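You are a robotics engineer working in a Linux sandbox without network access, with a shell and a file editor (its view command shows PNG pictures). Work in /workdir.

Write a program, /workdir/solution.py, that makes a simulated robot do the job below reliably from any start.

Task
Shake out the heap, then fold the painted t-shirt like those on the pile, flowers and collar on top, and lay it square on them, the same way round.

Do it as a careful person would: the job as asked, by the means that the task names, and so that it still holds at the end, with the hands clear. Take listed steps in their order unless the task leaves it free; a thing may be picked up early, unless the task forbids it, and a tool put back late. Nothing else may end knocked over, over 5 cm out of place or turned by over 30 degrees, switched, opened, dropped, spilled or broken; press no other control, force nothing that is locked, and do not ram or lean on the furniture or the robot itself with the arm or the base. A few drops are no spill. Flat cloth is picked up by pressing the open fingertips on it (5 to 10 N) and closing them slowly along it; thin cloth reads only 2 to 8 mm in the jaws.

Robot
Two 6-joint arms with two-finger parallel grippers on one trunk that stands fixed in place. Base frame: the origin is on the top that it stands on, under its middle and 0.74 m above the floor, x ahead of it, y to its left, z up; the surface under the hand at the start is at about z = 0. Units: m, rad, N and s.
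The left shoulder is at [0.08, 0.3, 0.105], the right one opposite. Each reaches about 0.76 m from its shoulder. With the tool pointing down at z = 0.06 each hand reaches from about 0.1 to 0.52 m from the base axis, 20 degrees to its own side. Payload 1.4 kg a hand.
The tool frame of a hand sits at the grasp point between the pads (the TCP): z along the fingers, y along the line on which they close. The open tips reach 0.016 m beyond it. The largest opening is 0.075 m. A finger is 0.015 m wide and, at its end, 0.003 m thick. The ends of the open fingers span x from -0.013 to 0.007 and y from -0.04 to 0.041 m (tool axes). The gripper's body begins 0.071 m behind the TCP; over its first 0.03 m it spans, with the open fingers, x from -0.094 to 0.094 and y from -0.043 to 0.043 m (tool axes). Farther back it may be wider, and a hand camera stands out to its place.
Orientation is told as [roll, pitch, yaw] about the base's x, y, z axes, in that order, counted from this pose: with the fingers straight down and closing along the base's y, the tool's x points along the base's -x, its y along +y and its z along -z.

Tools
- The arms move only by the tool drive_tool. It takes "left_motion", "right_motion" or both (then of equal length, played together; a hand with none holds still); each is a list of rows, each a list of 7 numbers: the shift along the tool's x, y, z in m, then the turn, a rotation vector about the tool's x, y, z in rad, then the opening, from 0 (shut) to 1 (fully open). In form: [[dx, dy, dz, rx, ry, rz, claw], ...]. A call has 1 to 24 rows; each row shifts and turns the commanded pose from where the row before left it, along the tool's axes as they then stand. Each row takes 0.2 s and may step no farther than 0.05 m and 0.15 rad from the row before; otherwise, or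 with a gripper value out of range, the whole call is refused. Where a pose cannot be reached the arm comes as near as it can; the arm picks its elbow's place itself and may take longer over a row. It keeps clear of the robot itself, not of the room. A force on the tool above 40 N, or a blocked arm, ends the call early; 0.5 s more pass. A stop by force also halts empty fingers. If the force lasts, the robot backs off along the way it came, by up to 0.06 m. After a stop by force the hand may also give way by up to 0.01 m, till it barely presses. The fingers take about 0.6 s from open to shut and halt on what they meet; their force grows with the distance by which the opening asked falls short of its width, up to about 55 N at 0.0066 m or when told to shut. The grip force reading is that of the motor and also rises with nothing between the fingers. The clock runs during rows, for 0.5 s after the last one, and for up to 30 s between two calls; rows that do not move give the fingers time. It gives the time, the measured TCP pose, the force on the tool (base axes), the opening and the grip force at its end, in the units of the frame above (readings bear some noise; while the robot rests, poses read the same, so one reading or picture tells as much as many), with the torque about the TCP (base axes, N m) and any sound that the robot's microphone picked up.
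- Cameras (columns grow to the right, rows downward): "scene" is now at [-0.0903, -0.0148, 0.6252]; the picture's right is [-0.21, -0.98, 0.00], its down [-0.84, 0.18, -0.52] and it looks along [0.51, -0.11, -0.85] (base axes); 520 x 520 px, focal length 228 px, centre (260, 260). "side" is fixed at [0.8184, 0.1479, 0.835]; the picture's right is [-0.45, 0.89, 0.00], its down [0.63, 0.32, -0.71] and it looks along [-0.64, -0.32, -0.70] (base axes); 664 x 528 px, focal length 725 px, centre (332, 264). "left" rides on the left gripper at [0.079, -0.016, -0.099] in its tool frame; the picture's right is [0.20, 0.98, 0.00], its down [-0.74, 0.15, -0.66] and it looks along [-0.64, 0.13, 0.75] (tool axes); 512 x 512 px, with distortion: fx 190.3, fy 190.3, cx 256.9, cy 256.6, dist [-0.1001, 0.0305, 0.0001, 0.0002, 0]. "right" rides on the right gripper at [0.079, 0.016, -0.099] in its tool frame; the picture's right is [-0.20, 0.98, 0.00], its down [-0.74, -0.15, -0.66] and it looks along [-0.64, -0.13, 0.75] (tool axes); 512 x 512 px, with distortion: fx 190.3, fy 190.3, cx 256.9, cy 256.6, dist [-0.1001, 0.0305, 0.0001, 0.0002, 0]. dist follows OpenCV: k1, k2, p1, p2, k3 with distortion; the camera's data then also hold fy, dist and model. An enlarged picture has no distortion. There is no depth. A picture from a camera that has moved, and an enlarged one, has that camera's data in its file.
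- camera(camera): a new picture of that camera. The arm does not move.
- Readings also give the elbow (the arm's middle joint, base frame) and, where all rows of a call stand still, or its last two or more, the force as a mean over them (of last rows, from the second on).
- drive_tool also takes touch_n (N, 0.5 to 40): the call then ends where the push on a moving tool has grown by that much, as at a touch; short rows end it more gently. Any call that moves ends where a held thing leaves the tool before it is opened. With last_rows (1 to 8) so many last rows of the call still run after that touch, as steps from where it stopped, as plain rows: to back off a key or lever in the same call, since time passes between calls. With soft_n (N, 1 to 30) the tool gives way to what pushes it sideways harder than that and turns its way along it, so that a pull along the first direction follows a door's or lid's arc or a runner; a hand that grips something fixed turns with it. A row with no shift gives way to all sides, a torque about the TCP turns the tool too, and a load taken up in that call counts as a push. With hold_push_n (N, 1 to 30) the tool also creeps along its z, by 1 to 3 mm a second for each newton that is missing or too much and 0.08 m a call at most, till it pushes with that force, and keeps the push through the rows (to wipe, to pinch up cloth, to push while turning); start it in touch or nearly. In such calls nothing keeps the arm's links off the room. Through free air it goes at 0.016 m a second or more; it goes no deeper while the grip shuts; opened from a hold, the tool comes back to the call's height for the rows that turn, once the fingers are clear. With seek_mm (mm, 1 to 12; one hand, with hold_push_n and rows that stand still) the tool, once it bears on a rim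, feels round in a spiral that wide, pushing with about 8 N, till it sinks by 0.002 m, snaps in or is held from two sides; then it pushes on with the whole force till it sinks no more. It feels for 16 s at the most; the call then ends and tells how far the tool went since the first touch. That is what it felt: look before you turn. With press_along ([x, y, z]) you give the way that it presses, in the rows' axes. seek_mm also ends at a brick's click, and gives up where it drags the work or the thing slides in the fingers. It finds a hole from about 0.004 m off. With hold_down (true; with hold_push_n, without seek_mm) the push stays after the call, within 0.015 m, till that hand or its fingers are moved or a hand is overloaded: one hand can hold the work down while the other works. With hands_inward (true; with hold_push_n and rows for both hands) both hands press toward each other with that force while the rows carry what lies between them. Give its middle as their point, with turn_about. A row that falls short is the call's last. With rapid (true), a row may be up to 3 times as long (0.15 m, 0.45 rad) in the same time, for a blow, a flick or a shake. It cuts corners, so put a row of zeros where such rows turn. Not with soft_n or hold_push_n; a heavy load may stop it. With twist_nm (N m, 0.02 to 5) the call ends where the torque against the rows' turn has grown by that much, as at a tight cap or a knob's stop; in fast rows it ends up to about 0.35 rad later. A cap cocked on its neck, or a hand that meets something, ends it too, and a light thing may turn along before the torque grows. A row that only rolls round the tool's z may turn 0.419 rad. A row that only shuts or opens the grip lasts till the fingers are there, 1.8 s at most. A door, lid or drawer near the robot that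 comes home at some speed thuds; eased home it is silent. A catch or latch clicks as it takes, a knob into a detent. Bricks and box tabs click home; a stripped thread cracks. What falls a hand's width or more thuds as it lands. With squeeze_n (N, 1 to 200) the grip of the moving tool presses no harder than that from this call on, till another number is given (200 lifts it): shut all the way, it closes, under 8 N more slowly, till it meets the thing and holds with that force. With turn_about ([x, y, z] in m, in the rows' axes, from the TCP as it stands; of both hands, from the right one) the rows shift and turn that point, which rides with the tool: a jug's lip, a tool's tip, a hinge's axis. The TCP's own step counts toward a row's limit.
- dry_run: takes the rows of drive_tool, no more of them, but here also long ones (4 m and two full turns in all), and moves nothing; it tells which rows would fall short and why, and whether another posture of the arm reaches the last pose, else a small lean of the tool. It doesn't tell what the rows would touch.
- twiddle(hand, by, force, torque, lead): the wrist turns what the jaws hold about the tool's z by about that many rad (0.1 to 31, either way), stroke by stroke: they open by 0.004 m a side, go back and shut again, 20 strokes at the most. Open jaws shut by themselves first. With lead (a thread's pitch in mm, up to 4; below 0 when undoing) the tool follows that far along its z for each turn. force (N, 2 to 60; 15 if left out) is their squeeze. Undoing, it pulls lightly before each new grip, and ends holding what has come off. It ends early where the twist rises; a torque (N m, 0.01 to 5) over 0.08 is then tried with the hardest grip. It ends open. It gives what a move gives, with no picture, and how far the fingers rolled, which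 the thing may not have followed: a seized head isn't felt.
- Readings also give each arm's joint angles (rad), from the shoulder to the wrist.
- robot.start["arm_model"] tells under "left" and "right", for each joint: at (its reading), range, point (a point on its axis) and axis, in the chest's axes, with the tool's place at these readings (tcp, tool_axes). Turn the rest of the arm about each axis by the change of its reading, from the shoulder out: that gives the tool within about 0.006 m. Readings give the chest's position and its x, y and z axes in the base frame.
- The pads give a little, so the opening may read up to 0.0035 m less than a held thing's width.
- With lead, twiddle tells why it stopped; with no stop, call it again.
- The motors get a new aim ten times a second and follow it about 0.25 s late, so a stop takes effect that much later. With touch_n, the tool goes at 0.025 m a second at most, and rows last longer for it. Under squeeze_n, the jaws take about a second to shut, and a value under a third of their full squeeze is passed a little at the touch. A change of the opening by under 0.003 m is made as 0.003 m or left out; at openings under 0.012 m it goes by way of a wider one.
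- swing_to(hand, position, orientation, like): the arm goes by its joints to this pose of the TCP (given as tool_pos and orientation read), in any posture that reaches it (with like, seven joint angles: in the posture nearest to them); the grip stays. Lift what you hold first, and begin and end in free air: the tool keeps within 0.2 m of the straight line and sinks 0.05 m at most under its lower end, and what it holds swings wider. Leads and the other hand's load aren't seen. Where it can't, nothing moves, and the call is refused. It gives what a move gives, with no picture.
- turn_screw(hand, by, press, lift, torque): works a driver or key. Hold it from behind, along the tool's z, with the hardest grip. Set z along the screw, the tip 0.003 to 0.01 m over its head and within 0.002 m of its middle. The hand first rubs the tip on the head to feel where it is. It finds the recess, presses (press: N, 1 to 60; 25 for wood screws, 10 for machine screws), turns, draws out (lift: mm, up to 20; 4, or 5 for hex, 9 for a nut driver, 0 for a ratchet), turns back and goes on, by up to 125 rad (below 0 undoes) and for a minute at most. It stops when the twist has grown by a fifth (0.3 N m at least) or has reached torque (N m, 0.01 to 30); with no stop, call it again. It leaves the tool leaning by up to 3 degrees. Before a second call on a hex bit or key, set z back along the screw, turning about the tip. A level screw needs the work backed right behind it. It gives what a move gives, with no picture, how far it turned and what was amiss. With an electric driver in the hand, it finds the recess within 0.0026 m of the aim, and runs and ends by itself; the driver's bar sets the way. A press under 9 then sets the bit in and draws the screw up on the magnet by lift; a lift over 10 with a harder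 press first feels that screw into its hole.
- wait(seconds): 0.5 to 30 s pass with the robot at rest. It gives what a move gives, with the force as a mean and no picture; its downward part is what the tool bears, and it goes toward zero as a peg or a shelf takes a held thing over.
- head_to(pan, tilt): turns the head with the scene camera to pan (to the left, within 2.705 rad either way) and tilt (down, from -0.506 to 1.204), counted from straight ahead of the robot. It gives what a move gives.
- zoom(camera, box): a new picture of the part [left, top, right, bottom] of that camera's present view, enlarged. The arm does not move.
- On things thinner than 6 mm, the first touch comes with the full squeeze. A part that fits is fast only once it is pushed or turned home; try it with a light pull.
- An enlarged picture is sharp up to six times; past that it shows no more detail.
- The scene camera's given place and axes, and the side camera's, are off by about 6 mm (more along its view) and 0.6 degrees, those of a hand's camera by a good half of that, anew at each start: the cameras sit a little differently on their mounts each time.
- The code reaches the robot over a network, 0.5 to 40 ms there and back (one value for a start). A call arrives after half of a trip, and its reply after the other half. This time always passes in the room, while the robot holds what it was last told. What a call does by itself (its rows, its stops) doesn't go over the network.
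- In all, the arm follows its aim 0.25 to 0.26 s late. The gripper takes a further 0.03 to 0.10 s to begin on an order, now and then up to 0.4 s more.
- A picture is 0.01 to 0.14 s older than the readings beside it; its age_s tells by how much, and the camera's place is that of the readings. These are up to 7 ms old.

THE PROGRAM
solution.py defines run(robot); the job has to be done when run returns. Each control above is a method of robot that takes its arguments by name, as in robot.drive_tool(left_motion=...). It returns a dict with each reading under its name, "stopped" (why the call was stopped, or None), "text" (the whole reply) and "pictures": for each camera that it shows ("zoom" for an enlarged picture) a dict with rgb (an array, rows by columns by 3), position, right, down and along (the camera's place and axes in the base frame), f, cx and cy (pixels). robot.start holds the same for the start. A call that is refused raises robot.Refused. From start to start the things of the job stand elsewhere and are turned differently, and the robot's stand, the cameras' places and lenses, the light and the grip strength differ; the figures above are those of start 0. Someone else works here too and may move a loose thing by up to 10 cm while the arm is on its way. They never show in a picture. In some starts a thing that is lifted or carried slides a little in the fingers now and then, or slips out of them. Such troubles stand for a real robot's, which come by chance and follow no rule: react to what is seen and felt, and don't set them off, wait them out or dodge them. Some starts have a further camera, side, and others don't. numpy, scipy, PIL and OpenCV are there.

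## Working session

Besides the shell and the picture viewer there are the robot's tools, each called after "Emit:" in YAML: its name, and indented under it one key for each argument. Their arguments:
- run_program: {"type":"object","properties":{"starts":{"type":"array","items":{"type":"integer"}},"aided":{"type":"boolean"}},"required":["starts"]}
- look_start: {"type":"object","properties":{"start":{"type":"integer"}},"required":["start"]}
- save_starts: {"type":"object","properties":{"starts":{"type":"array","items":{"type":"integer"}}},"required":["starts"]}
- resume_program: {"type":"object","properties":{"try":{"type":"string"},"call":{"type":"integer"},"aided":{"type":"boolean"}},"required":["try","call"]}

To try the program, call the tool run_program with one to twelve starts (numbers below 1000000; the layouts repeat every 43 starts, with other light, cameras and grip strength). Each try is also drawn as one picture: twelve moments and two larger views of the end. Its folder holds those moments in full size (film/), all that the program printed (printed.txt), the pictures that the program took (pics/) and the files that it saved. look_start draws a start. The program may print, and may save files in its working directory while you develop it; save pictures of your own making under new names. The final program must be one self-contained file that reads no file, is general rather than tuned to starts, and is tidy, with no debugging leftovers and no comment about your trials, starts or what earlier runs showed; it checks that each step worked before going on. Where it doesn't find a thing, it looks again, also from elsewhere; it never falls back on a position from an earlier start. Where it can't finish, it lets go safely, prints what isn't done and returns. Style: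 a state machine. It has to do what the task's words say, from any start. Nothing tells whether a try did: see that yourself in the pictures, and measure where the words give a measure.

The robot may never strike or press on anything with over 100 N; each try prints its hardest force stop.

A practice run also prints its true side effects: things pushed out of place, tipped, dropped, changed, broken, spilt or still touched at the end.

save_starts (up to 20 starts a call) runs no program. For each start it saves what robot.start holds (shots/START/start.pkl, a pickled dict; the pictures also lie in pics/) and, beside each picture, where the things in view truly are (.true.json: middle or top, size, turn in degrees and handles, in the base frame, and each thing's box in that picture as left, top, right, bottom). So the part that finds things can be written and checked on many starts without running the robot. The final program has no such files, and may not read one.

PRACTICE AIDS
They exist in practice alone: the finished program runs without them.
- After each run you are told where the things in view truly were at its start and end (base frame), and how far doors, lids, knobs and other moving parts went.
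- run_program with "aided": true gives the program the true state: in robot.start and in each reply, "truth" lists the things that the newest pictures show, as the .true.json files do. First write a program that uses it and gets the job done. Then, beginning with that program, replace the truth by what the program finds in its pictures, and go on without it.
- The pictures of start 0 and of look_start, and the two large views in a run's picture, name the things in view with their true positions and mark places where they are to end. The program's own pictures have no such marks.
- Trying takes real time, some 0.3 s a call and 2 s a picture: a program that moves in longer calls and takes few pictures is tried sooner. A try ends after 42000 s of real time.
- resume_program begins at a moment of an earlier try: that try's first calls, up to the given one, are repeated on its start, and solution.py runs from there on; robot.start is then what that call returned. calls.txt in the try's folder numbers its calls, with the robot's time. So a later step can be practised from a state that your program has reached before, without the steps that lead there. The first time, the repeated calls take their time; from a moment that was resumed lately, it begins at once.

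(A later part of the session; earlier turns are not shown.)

```bash
cd /workdir/dev && wc -l p*.py && cat p1.py p2.py
```

```text
  254 p1.py
  418 p2.py
  389 p3.py
  415 p4.py
  286 p5.py
 1762 total
"""Shake out a t-shirt, fold it like those on the pile and lay it on them."""
from collections import namedtuple
from contextlib import suppress

import cv2
import numpy as np
from scipy import ndimage
from scipy.optimize import least_squares
from scipy.spatial.distance import cdist
from scipy.spatial.transform import Rotation

HANDS = ("left", "right")
OTHER = {"left": "right", "right": "left"}
SIDE = {"left": 1.0, "right": -1.0}
UP = np.array([0.0, 0.0, 1.0])


class Setback(Exception):
    """A step did not work; the state machine looks again and decides anew."""


# ---------------------------------------------------------------- geometry

def unit(v):
    return np.asarray(v, float) / max(np.linalg.norm(v), 1e-9)


def norm(v):
    return np.linalg.norm(v, axis=-1)


def across(v):
    return np.stack([-v[..., 1], v[..., 0]], -1)


def heading(angle):
    return np.stack([np.cos(angle), np.sin(angle)], -1)


def bearing(v):
    return np.arctan2(v[..., 1], v[..., 0])


def spun(v, angle):
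    return v * np.cos(angle)[..., None] + across(v) * np.sin(angle)[..., None]


def wrap(angle):
    return (angle + np.pi) % (2 * np.pi) - np.pi


def at(xy, z):
    xy = np.asarray(xy, float)
    return np.stack(np.broadcast_arrays(xy[..., 0], xy[..., 1], z), -1)


def turn(axis, angle):
    """Rotation matrices about the x (0), y (1) or z (2) axis."""
    angle = np.asarray(angle, float)
    i, j = (axis + 1) % 3, (axis + 2) % 3
    m = np.zeros(angle.shape + (3, 3))
    m[..., axis, axis] = 1
    m[..., i, i] = m[..., j, j] = np.cos(angle)
    m[..., j, i] = np.sin(angle)
    m[..., i, j] = -np.sin(angle)
    return m


def rotvec(start, end):
    return Rotation.from_matrix(start.T @ end).as_rotvec()


# -------------------------------------------------------------- kinematics
# Poses are those of the point between the fingertips.

DOWN = np.diag([-1.0, 1.0, -1.0])
BASE = {"left": np.array([0.06, 0.3]), "right": np.array([0.06, -0.3])}
SHOULDER = (0.02, 0.105)
UPPER_ARM, FOREARM, FOREARM_BEND, WRIST = 0.264, 0.2522, 0.2402, 0.074
TIP = np.array([0.002, 0.0, 0.016])
WRIST_TO_TIP = np.array([0.044, 0.0, 0.1663]) + TIP
JOINT_LOW = np.array([-2.5, -1.536, 0.5, -1.536, -1.536, -2.059])
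JOINT_HIGH = np.array([2.5, 2.059, 3.054, 1.536, 1.536, 2.059])
STIFFNESS = np.array([80.0, 80.0, 80.0, 10.0, 10.0, 10.0])
OPENING = 0.075


def inverse(hand, point, axes):
    """Joint angles for one pose or a stack of them; a straight elbow if too far."""
    wrist = point - axes @ WRIST_TO_TIP
    dx, dy = wrist[..., 0] - BASE[hand][0], wrist[..., 1] - BASE[hand][1]
    swing = np.arctan2(dy, dx)
    m = turn(2, -swing) @ axes
    pitch = (np.arctan2(m[..., 0, 2], m[..., 2, 2]) + 1.2) % (2 * np.pi) - 1.2
    out = np.hypot(dx, dy) - SHOULDER[0] - WRIST * np.sin(pitch)
    up = wrist[..., 2] - SHOULDER[1] - WRIST * np.cos(pitch)
    bend = np.arccos(np.clip((out ** 2 + up ** 2 - UPPER_ARM ** 2 - FOREARM ** 2)
                             / (2 * UPPER_ARM * FOREARM), -1, 1))
    shoulder = np.arctan2(out, up) - np.arctan2(FOREARM * np.sin(bend), UPPER_ARM + FOREARM * np.cos(bend))
    elbow = bend + FOREARM_BEND
    return np.stack([swing, shoulder, elbow, pitch - shoulder - elbow,
                     -np.arcsin(np.clip(m[..., 1, 2], -1, 1)),
                     np.arctan2(m[..., 1, 0], m[..., 1, 1])], -1)


# Balls wrap each arm from foot to wrist and then the hand: motor, plate, camera stalk, camera, fingers and tips.
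HAND = np.array([(-0.046, 0.0, -0.135, 0.036), *[(x, y, -0.092, 0.028) for x in (-0.075, -0.018) for y in (-0.025, 0.025)],
                 (0.035, -0.011, -0.128, 0.016), (0.085, -0.017, -0.125, 0.019), (-0.017, 0.0, -0.056, 0.037), (0.0, 0.0, -0.006, 0.012)])
BALLS = np.r_[0.095, 0.046, 0.035, 0.065, 0.05, 0.05, 0.04, 0.05, 0.038, 0.04, HAND[:, 3]]
# The camera's pole and the plates that the arms stand on.
TRUNK = np.array([(0.0, 0.0, 0.02, 0.085), (-0.01, 0.0, 0.08, 0.065), (-0.025, 0.0, 0.16, 0.055), (-0.04, 0.0, 0.24, 0.04),
                  (-0.055, 0.0, 0.32, 0.035), (0.065, 0.225, 0.0, 0.07), (0.065, -0.225, 0.0, 0.07)])


def forward(hand, q):
    """Fingertip point, tool axes and the middles of the balls that wrap the arm from foot to tip."""
    swing = q[..., 0]

    def link(length, angle):
        return length * np.stack([np.sin(angle) * np.cos(swing), np.sin(angle) * np.sin(swing), np.cos(angle)], -1)

    fore = q[..., 1] + q[..., 2]
    pitch = fore + q[..., 3]
    axes = turn(2, swing) @ turn(1, pitch) @ turn(0, q[..., 4]) @ turn(2, q[..., 5])
    shoulder = at(BASE[hand], SHOULDER[1]) + link(SHOULDER[0], np.pi / 2 + 0 * swing)
    elbow = shoulder + link(UPPER_ARM, q[..., 1])
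    hump = elbow + link(0.04, fore - np.pi / 2)
    end = elbow + link(FOREARM, fore - FOREARM_BEND)
    wrist = end + link(WRIST, pitch)
    tip = wrist + axes @ WRIST_TO_TIP
    balls = [at(BASE[hand], 0.02) + 0 * tip, shoulder, (2 * shoulder + elbow) / 3, (shoulder + 2 * elbow) / 3,
             hump, (2 * hump + end) / 3, (hump + 2 * end) / 3, end, wrist, wrist + link(0.06, pitch - np.pi / 2)]
    return tip, axes, np.concatenate([np.stack(balls, -2), tip[..., None, :] + HAND[:, :3] * [1, SIDE[hand], 1] @ axes.swapaxes(-1, -2)], -2)


def gap(these, their_radii, those, radii):
    """The least gap between two sets of balls."""
    squares = (these ** 2).sum(-1)[..., None] + (those ** 2).sum(-1)[..., None, :] - 2 * these @ those.swapaxes(-1, -2)
    return (np.sqrt(np.abs(squares)) - (their_radii[:, None] + radii)).min((-1, -2))


def apart(left, right):
    """The least gap between the two arms in these poses."""
    balls = [forward(hand, inverse(hand, *pose))[2] for hand, pose in zip(HANDS, (left, right))]
    return gap(balls[0], BALLS, balls[1], BALLS)


def crowding(left, right):
    """Zero where the two arms keep well clear of each other, else a measure of how near they come."""
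    return 1.5 * (0.026 - apart(left, right)).clip(0)


class Room:
    """The table top as four edges, and the walls that stand along some of them."""
    SHELF_DEPTH, SHELF_HEIGHT = 0.115, 0.435

    def __init__(self, normals, offsets, walled):
        self.normals, self.offsets, self.walled = normals, offsets, walled
        self.hemmed_in = {hand: self.from_walls(BASE[hand]) < 0.25 for hand in HANDS}
        self.pile = None

    def from_walls(self, xy):
        return (self.offsets - xy @ self.normals.T)[..., self.walled].min(-1, initial=1.0)

    def inside(self, xy):
        """How far points lie inside the table's edges."""
        return (self.offsets - np.asarray(xy)[..., :2] @ self.normals.T).min(-1)

    def clearance(self, balls):
        """The least gap between the arm and a wall, or a shelf that the wall may carry."""
        apart = self.offsets[self.walled] - balls[..., 4:, :2] @ self.normals[self.walled].T
        beside, below = apart - self.SHELF_DEPTH, self.SHELF_HEIGHT - balls[..., 4:, 2:]
        shelf = np.where((beside > 0) & (below > 0), np.hypot(beside, below), np.maximum(beside, below))
        return (np.minimum(apart - 0.02, shelf) - BALLS[4:, None]).min((-1, -2), initial=1.0)

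    def fault(self, hand, point, axes):
        """Zero where the arm can take a pose in safety, else a measure of what is amiss."""
        q = inverse(hand, point, axes)
        tip, _, balls = forward(hand, q)
        limits = np.maximum(JOINT_LOW + 0.05 - q, q - JOINT_HIGH + 0.05).clip(0).sum(-1)
        limits += self.hemmed_in[hand] * (-q[..., 1]).clip(0)
        low = (BALLS[4:-1] - 0.005 + np.minimum(point[..., 2:], 0) - balls[..., 4:-1, 2]).clip(0).max(-1)
        if self.pile:
            low += (BALLS[7:-2] - self.pile.clearance(balls[..., 7:-2, :])).clip(0).max(-1)
        own = np.minimum(gap(balls[..., 7:, :], BALLS[7:], balls[..., :4, :], BALLS[:4]) - 0.02,
                         gap(balls[..., 4:, :], BALLS[4:], TRUNK[:, :3], TRUNK[:, 3]) - 0.005)
        outward = point[..., :2] - BASE[hand]
        folded = (0.07 - ((balls[..., 8, :2] - BASE[hand]) * outward).sum(-1) / (norm(outward) + 1e-6)).clip(0)
        return (folded + 0.3 * limits + (norm(tip - point) - 1e-4).clip(0) + low
                + 2 * (0.02 - self.clearance(balls)).clip(0) + (-own).clip(0) + (0.13 - norm(outward)).clip(0))

    def lean(self, hand, point, angles):
        """The attitude leant in or out as little as lets the arm reach the point, and the fault left."""
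        angles = np.clip(angles, [-1.2, -1.3, -1.9], [2.2, 1.3, 1.9])
        if self.fault(hand, point, tool_axes(hand, point, angles)) == 0:
            return angles, 0.0
        options = np.tile(angles, (90, 1))
        options[:, 0] = np.linspace(-0.8, 2.0, 90)
        faults = self.fault(hand, point, tool_axes(hand, point, options))
        best = np.argmin(faults * 200 + np.abs(options[:, 0] - angles[0]))
        return options[best], faults[best]

    def lean_along(self, hand, points, angles):
        """The attitudes along a way, leant smoothly in or out where reach and walls demand it."""
        if self.fault(hand, points, tool_axes(hand, points, angles))[1:].max() < 1e-3:
            return angles
        leans = np.arange(-20, 21) * 0.04
        options = angles[:, None] + leans[:, None] * [1, 0, 0]
        costs = 200 * self.fault(hand, points[:, None], tool_axes(hand, points[:, None], options)) + np.abs(leans)
        costs[0, leans != 0] = np.inf
        costs[-1] *= 20
        change = np.abs(leans[:, None] - leans)
        change = np.where(change < 0.13, 10 * change ** 2, np.inf)
        for i in range(1, len(costs)):
            costs[i] += (costs[i - 1] + change).min(1)
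        picks = [costs[-1].argmin()]
        for row in costs[-2::-1]:
            picks.append((row + change[picks[-1]]).argmin())
        return options[np.arange(len(points)), picks[::-1]]


def tool_axes(hand, point, angles):
    """Tool axes from an attitude: outward tilt, sideways tilt and roll in the arm's own plane."""
    angles = np.asarray(angles, float)
    return (turn(2, bearing(np.asarray(point)[..., :2] - BASE[hand])) @ turn(1, np.pi - angles[..., 0])
            @ turn(0, angles[..., 1]) @ turn(2, angles[..., 2]))


def attitude(hand, point, axes):
    m = turn(2, -bearing(np.asarray(point)[..., :2] - BASE[hand])) @ axes
    return np.stack([np.arctan2(m[..., 0, 2], -m[..., 2, 2]), -np.arcsin(np.clip(m[..., 1, 2], -1, 1)),
                     np.arctan2(m[..., 1, 0], m[..., 1, 1])], -1)


class Reach:
    """A table of how hard it is for each hand to bring its fingertips to a point."""
    LOW, STEP, SHAPE = np.array([-0.06, -0.57, 0.0]), np.array([0.025, 0.025, 0.06]), (33, 47, 12)

    def __init__(self, room):
        points = self.LOW + self.STEP * np.moveaxis(np.indices(self.SHAPE), 0, -1)
        self.costs = {}
        for hand in HANDS:
            costs = np.full(self.SHAPE, 10.0)
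            for tilt in np.arange(-0.64, 1.9, 0.08):
                axes = tool_axes(hand, points, [tilt, 0, 0])
                awkward = 1.5 * (abs(tilt) - 0.3 - 4 * points[..., 2]).clip(0)
                hopeful = (costs > awkward) & (inverse(hand, points, axes)[..., 3] < JOINT_HIGH[3])
                faults = room.fault(hand, points[hopeful], axes[hopeful])
                costs[hopeful] = np.minimum(costs[hopeful], awkward[hopeful] + 100 * faults)
            self.costs[hand] = costs

    def cost(self, hand, points):
        cells = np.moveaxis((points - self.LOW) / self.STEP, -1, 0)
        return ndimage.map_coordinates(self.costs[hand], cells.reshape(3, -1), order=1, cval=10).reshape(cells.shape[1:])


# ------------------------------------------------------------------ vision

class Grid:
    """A view from straight above: rows run against x, columns against y."""

    def __init__(self, x_range, y_range, step):
        self.step = step
        self.corner = np.array([x_range[1], y_range[1]])
        rows, cols = np.mgrid[:round((x_range[1] - x_range[0]) / step), :round((y_range[1] - y_range[0]) / step)]
        self.xy = self.corner - step * np.stack([rows, cols], -1)
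        self.shape = rows.shape

    def cell(self, xy):
        return (self.corner - np.asarray(xy)[..., :2]) / self.step

    def sample(self, image, xy):
        cell = np.moveaxis(self.cell(xy), -1, 0)
        flat = ndimage.map_coordinates(image.astype(np.float32, copy=False), cell.reshape(2, -1), order=1, mode="nearest")
        return flat.reshape(cell.shape[1:])

    def fill(self, polygon):
        mask = np.zeros(self.shape, np.uint8)
        cv2.fillPoly(mask, [np.round(self.cell(polygon)[:, ::-1] * 16).astype(np.int32)], 1, shift=4)
        return mask > 0

    def depth(self, mask):
        """Signed distance to the mask's rim, positive inside."""
        inner, outer = (cv2.distanceTransform(m.astype(np.uint8), cv2.DIST_L2, 5) for m in (mask, ~mask))
        return np.where(mask, inner - 0.5, 0.5 - outer).clip(-1e3, 1e3) * np.float32(self.step)

    def outline(self, mask):
        """The largest outer contour, counterclockwise from above."""
        contours = cv2.findContours(mask.astype(np.uint8), cv2.RETR_EXTERNAL, cv2.CHAIN_APPROX_NONE)[0]
        return self.corner - self.step * max(contours, key=cv2.contourArea)[:, 0, ::-1]

    def area(self, mask):
        return mask.sum() * self.step ** 2


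def camera_axes(picture):
    return np.array([picture["right"], picture["down"], picture["along"]]).T


def project(picture, points, error=np.zeros(6)):
    """Pixels of points; error is the turn and shift of the camera on its mount, in its own axes."""
    rays = ((points - picture["position"]) @ camera_axes(picture) - error[3:]) @ Rotation.from_rotvec(error[:3]).as_matrix()
    return rays[..., :2] / rays[..., 2:].clip(1e-3) * picture["f"] + [picture["cx"], picture["cy"]]


def top_view(picture, grid, z=0.0, error=np.zeros(6)):
    """The picture laid on a level plane, and where on that plane it shows anything."""
    pixels = project(picture, np.dstack([grid.xy, np.full(grid.shape, z)]), error).astype(np.float32)
    height, width = picture["rgb"].shape[:2]
    seen = ((pixels > 0) & (pixels < [width - 1, height - 1])).all(-1)
    return cv2.remap(picture["rgb"], pixels, None, cv2.INTER_LINEAR, borderMode=cv2.BORDER_REPLICATE), seen


def hues(rgb, blur=1.0):
    """Blueness and greenness, which shade does not change."""
    red, green, blue = np.moveaxis(np.log(cv2.GaussianBlur(rgb.astype(np.float32), (0, 0), blur) + 8), -1, 0)
    return blue - red, green - (blue + red) / 2


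def blobs(mask, least):
    """The connected parts of at least so many cells, the largest first."""
    count, labels, stats, _ = cv2.connectedComponentsWithStats(mask.astype(np.uint8))
    order = 1 + np.argsort(-stats[1:, cv2.CC_STAT_AREA])
    return [labels == i for i in order if stats[i, cv2.CC_STAT_AREA] >= least]


def morph(mask, operation, radius):
    kernel = cv2.getStructuringElement(cv2.MORPH_ELLIPSE, (2 * radius + 1, 2 * radius + 1))
< truncated lines 336-387 >
...side(6, 0)], 0)
    flanks = np.min([beside(-2, -10), beside(-2, 10), beside(-7, -14), beside(-7, 14)], 0)
    contrast = np.minimum(ahead, flanks + 0.1) - inside
    if contrast.max() < 0.22:
        return None
    row, col = 44 + np.array(np.unravel_index(contrast.argmax(), contrast.shape))
    slope = np.gradient(light[row - 8:row - 3].mean(0))
    edges = col - 24 + np.argmin(slope[col - 24:col]), col + np.argmax(slope[col:col + 24])
    return pixels[row, sum(edges) // 2] if 8 < edges[1] - edges[0] < 30 else None


class Eye:
    """The scene camera, which looks at the table through enlarged pictures."""
    GRID = Grid((-0.16, 0.86), (-0.62, 0.62), 0.002)

    def __init__(self, robot):
        self.robot = robot
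        self.error = np.zeros(6)
        self.face()
        self.room, self.table_blue = find_table(self.whole)

    @property
    def place(self):
        return self.whole["position"] + camera_axes(self.whole) @ self.error[3:]

    def face(self, pan=0.0, tilt=0.98):
        self.robot.head_to(pan=float(pan), tilt=tilt)
        self.whole = self.robot.camera(camera="scene")["pictures"]["scene"]

    def close_up(self, points):
        """An enlarged picture that holds all the points."""
        pixels = project(self.whole, np.asarray(points), self.error)
        size = np.array(self.whole["rgb"].shape[1::-1])
        half = np.minimum(np.ptp(pixels, axis=0).max() / 2 + 2, size / 2)
        middle = np.clip((pixels.min(0) + pixels.max(0)) / 2, half, size - half)
        box = [float(v) for v in (*(middle - half), *(middle + half))]
        return self.robot.zoom(camera="scene", box=box)["pictures"]["zoom"]

    def uncovered(self, points, balls, radii):
        """By what angle points stand clear of the balls in the picture."""
        rays, rims = points - self.whole["position"], balls - self.whole["position"]
        cosines = (rays / norm(rays)[..., None]) @ (rims / norm(rims)[:, None]).T
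        return (np.arccos(cosines.clip(-1, 1)) - radii / norm(rims)).min(-1)

    def view(self, middle=(0.33, 0.0), radius=0.5):
        ring = [at(np.asarray(middle) + radius * heading(a), 0) for a in np.arange(12) * np.pi / 6]
        return View(self, self.close_up(ring))

    def sees_flowers(self, points):
        """Whether there is yellow paint about the points."""
        picture = self.close_up(points)
        columns, rows = project(picture, points, self.error).T
        blue, green = (ndimage.map_coordinates(hue, [rows, columns], order=1) for hue in hues(picture["rgb"]))
        blue -= self.table_blue
        return np.mean((blue < -0.25) & (green > 0.08)) > 0.01 and np.mean(blue > 0.47) > 0.3

    def onto_table(self, points):
        """Where raised points seem to lie on the table."""
        return (self.place + (points - self.place) * self.place[2] / (self.place[2] - points[..., 2:]))[..., :2]

    def at_height(self, xy, z):
        """Where things at a height are that seem to lie on the table at xy."""
        return self.place[:2] + (xy - self.place[:2]) * (1 - z / self.place[2])


class View:
    """One picture laid on the table, split into cloth and painted flowers."""

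    def __init__(self, eye, picture):
        self.grid, self.picture = eye.GRID, picture
        self.rgb, self.seen = top_view(picture, self.grid, 0.0, eye.error)
        blue, green = hues(self.rgb, 0.7)
        blue -= eye.table_blue
        cloth = morph(self.seen & (blue > 0.47), cv2.MORPH_OPEN, 1)
        self.yellow = self.seen & (blue < -0.25) & (green > 0.08) & morph(cloth, cv2.MORPH_DILATE, 6)
        self.cloth = ndimage.binary_fill_holes(morph(cloth | self.yellow, cv2.MORPH_CLOSE, 2))


class Pile:
    """The folded shirts: a box whose own y axis points to the collar."""
    HEIGHT = 0.042

    def __init__(self, eye, view):
        self.eye = eye
        fits = []
        for part in blobs(view.cloth, 5000):
            flowers = eye.at_height(view.grid.xy[part & view.yellow], self.HEIGHT)
            if len(flowers) > 100:
                fits.append((*self.fit(view.grid, part), flowers))
        if not fits or min(fit[0] for fit in fits) > 0.007:
            raise Setback("the pile is not to be seen")
        _, (x, y, angle, width, length), flowers = min(fits, key=lambda fit: fit[0])
        if width > length:
            angle, width, length = angle + np.pi / 2, length, width
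        self.middle, self.size = np.array([x, y]), np.array([width, length]) + 0.012
        self.angle = angle + np.pi * ((flowers.mean(0) - self.middle) @ across(heading(angle)) > 0)
        self.flowers = (flowers[::len(flowers) // 80] - self.middle) @ self.axes

    @property
    def axes(self):
        return turn(2, self.angle)[:2, :2]

    def shadow(self, x, y, angle, width, length, heights=(0.022, 0.032)):
        """Where the box's eight corners seem to lie on the table."""
        corners = np.array([[1, 1], [-1, 1], [-1, -1], [1, -1]]) * [width / 2, length / 2] @ turn(2, angle)[:2, :2].T + [x, y]
        return np.vstack([self.eye.onto_table(at(corners, z)) for z in heights])

    def fit(self, grid, part):
        rim = grid.outline(part)[::3]
        (x, y), (width, length), degrees = cv2.minAreaRect(self.eye.at_height(rim, self.HEIGHT / 2).astype(np.float32))

        def misfit(box):
            ways = np.array([heading(box[2] + k * np.pi / 2) for k in range(4)])
            return (rim @ ways.T - (self.shadow(*box) @ ways.T).max(0)).max(1)

        box = least_squares(misfit, [x, y, np.radians(degrees), width, length], loss="cauchy", f_scale=0.002, max_nfev=25).x
        return np.abs(misfit(box)).mean(), box

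    def follow(self, view):
        """Find the pile again by its flowers, in case it has been moved; gives the share of them that shows."""
        yellow = cv2.GaussianBlur(view.yellow.astype(np.float32), (0, 0), 1.0)

        def shown(poses):
            flowers = poses[:, None, :2] + spun(self.flowers, poses[:, 2:])
            return view.grid.sample(yellow, self.eye.onto_table(at(flowers, self.HEIGHT))).mean(1)

        pose = np.r_[self.middle, self.angle]
        searches = [np.mgrid[-0.009:0.01:0.0015, -0.009:0.01:0.0015, -0.1:0.11:0.025]]
        if shown(pose[None])[0] < 0.55 and view.cloth[self.mask(view.grid, -0.015)].mean() < 0.98:
            searches.insert(0, np.mgrid[-0.128:0.13:0.008, -0.128:0.13:0.008, -0.6:0.61:0.15])
        for steps in searches:
            poses = pose + steps.reshape(3, -1).T
            shares = shown(poses)
            pose = poses[shares.argmax()]
        if shares.max() > 0.6:
            self.middle, self.angle = pose[:2], pose[2]
        return shares.max()

    def mask(self, grid, margin=0.007):
        points = self.shadow(*self.middle, self.angle, *(self.size + 2 * margin), (0.0, 0.036))
        return grid.fill(cv2.convexHull(points.astype(np.float32))[:, 0])

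    def distance(self, xy):
        """How far points lie from the pile; below zero on it."""
        return (np.abs((np.asarray(xy)[..., :2] - self.middle) @ self.axes) - self.size / 2).max(-1)

    def clearance(self, points):
        """How far points are from the pile with one more shirt on it."""
        return np.hypot(self.distance(points).clip(0), (points[..., 2] - self.HEIGHT - 0.025).clip(0))


class Gauge:
    """Measures cloth on the pile by matching pictures from three places of the head; the bare pile sets their errors."""
    GRID = Grid((-0.18, 0.18), (-0.18, 0.18), 0.00125)

    def __init__(self, eye, pile):
        self.eye, self.pile = eye, pile
        self.pan = bearing(pile.middle - [-0.16, 0.0])
        pictures, cells, _ = self.pictures()
        top = (np.abs(self.GRID.xy) < [0.075, 0.095]).all(-1)
        self.errors = [eye.error]
        for picture in pictures[1:]:
            def misfit(turns, blur):
                error = eye.error + np.r_[0.01 * (turns - 1), 0, 0, 0]
                return self.texture(self.light(picture, cells, error) - self.light(pictures[0], cells, eye.error), blur)[top]

            turns = np.ones(3)
            for blur in (8, 4, 2):
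                turns = least_squares(misfit, turns, diff_step=0.03, max_nfev=8, args=(blur,)).x
            self.errors.append(eye.error + np.r_[0.01 * (turns - 1), 0, 0, 0])

    def pictures(self):
        """The three pictures, the grid's cells on top of the pile, and where the first picture is taken from."""
        pile, pictures, places = self.pile, [], []
        for pan, tilt in ((0.0, 0.25), (-0.8, 0.9), (0.8, 0.9)):
            self.eye.face(self.pan + pan, tilt)
            pictures.append(self.eye.close_up(at(pile.middle + 0.19 * heading(np.arange(8) * np.pi / 4), pile.HEIGHT)))
            places.append(self.eye.place)
        self.eye.face()
        return pictures, at(pile.middle + self.GRID.xy @ pile.axes.T, pile.HEIGHT), places[0]

    @staticmethod
    def colours(picture, points, error):
        return cv2.remap(picture["rgb"], project(picture, points, error).astype(np.float32), None, cv2.INTER_LINEAR, borderMode=cv2.BORDER_REPLICATE)

    def light(self, *view):
        return np.log(self.colours(*view).sum(2, dtype=np.float32) + 24)

    @staticmethod
    def texture(light, blur):
        return cv2.GaussianBlur(light, (0, 0), blur) - cv2.GaussianBlur(light, (0, 0), 4 * blur)

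    def measure(self):
        """Points of the cloth that lies on the pile or sticks out from it, in the pile's frame, and which of them are yellow."""
        pictures, cells, place = self.pictures()

        def raised(z):
            return place + (cells - place) * (place[2] - z) / (place[2] - self.pile.HEIGHT)

        heights, matches = np.arange(0, 0.125, 0.0025), []
        for z in heights:
            textures = [self.texture(self.light(picture, raised(z), error), 0.8) for picture, error in zip(pictures, self.errors)]
            a, b, c = (each / np.sqrt(cv2.GaussianBlur(each ** 2, (0, 0), 2) + 1e-5) for each in textures)
            matches.append(cv2.GaussianBlur(a * b + b * c + c * a, (0, 0), 3))
        points = raised(ndimage.median_filter(heights[np.argmax(matches, 0)], 5)[..., None])
        blue, green = hues(self.colours(pictures[0], cells, self.errors[0]), 0.7)
        blue -= self.eye.table_blue
        cloth = ndimage.binary_fill_holes(morph(blue > 0.47, cv2.MORPH_OPEN, 1))
        cloth &= (points[..., 2] > self.pile.HEIGHT + 0.005) | (self.pile.distance(points) > 0.012)
        return at((points[cloth, :2] - self.pile.middle) @ self.pile.axes, points[cloth, 2]), ((blue < -0.25) & (green > 0.08))[cloth]


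class Lie:
    """How the shirt lies: its flat pattern, placed on the table and folded over along one line at most.

    The pattern's x runs across the shirt and its y from the hem up to the collar.
    """
    SPOTS = {"nape": (0.0, -0.015), "neck": (0.054, 0.0), "shoulder": (0.145, -0.032), "cuff": (0.25, -0.1),
             "undercuff": (0.2, -0.185), "armpit": (0.16, -0.165), "hem": (0.16, -0.43)}
    INWARD = {"shoulder": (-0.44, -0.9), "cuff": (-0.96, -0.27), "hem": (-0.71, 0.71)}
    OUTLINE = np.array([*SPOTS.values(), *[(-x, y) for x, y in SPOTS.values()][:0:-1]])
    GRID = Grid((-0.5, 0.5), (-0.7, 0.3), 0.004)
    DEPTH = GRID.depth(GRID.fill(OUTLINE)) - 0.002
    RIM = GRID.outline(DEPTH > 0)[::6]

    def __init__(self, sight):
        grid, rim, corners = sight.grid, sight.rim, sight.corners
        self.rim = sight.edge[np.linspace(0, len(sight.edge) - 1, 90).astype(int)]
        self.grid, self.depth = grid, grid.depth(sight.mask | sight.hidden)
        hull = cv2.approxPolyDP(cv2.convexHull(rim.astype(np.float32)), 0.008, True)[:, 0]
        edges = np.roll(hull, -1, 0) - hull
        lines = [(bearing(-across(e)), (rim @ unit(-across(e))).max() - 0.004) for e in edges[np.argsort(-norm(edges))[:4]]]
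        guesses = []
        for point, inward, _ in corners[:6]:
            for i in (3, 4, 6, -3, -4, -6):
                before, tip, after = self.OUTLINE[[i - 1, i, i + 1]]
                angle = bearing(inward) - bearing(unit(before - tip) + unit(after - tip))
                guesses += [(*(point - spun(tip, angle)), angle, *line) for line in [(0.0, 2.0), *lines]]
        fits = np.array(guesses or [(*rim[0], 0.0, 0.0, 2.0)])
        for count in (len(fits), len(fits), 60, 60, 20, 20, 20, 8, 8, 8, 8, 8):
            gaps = self.gaps(fits[:count, None] + 0.003 * np.eye(6, 5, -1))
            slopes = (gaps[:, 1:] - gaps[:, :1]) / 0.003
            weighted = slopes / (1 + (gaps[:, :1] / (0.03 if count > 20 else 0.008)) ** 2)
            fits = fits[:count] - np.linalg.solve(weighted @ slopes.swapaxes(1, 2) + np.diag([0.3, 0.3, 0.02, 0.02, 0.3]),
                                                  weighted @ gaps[:, 0, :, None])[..., 0]
            misfits = np.abs(self.gaps(fits)).clip(0, 0.04).mean(-1)
            fits = fits[np.argsort(misfits)]
        self.fit, self.misfit = fits[0], misfits.min()

    @staticmethod
    def beyond(fit, xy):
        """How far points of the table lie beyond the fold, and their mirror images."""
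        normal = heading(fit[..., 3:4])
        over = (xy * normal).sum(-1) - fit[..., 4:5]
        return over, xy - 2 * over[..., None] * normal

    @classmethod
    def placed(cls, fit, points):
        """Where points of the pattern lie on the table."""
        xy = spun(points, fit[..., 2:3]) + fit[..., None, :2]
        over, mirrored = cls.beyond(fit, xy)
        return np.where(over[..., None] > 0, mirrored, xy)

    @classmethod
    def within(cls, fit, xy):
        """How deep points of the table lie in the unfolded pattern."""
        return cls.GRID.sample(cls.DEPTH, spun(xy - fit[..., None, :2], -fit[..., 2:3]))

    def gaps(self, fit):
        """How far the seen outline is from the model's, and the model's rim outside the seen cloth."""
        over, mirrored = self.beyond(fit, self.rim)
        inside = np.minimum(np.maximum(self.within(fit, self.rim), self.within(fit, mirrored)), -over)
        return np.concatenate([inside, self.grid.sample(self.depth, self.placed(fit, self.RIM)).clip(None, 0)], -1)

    def unfolded(self, point):
        return spun(point, self.fit[2]) + self.fit[:2]

    def turned_over(self, point):
        return self.beyond(self.fit, self.unfolded(point)[None])[0][0] > 0

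    def lies_free(self, point):
        """Whether a point of the pattern has no other layer over or under it."""
        over, mirrored = self.beyond(self.fit, self.unfolded(point)[None])
        return abs(over[0]) < 0.05 or self.within(self.fit, mirrored)[0] < -0.012

    def side_fold(self):
        """The side (1 or -1) that is folded over about as far as on the pile, or None."""
        normal = heading(self.fit[3] - self.fit[2])
        offset = self.fit[4] - heading(self.fit[3]) @ self.fit[:2]
        if abs(normal[0]) < 0.9:
            return None
        places = (offset - normal[1] * np.array([0.0, -0.43])) / normal[0]
        return np.sign(places[0]) if np.abs(np.abs(places) - 0.092).max() < 0.03 else None
```

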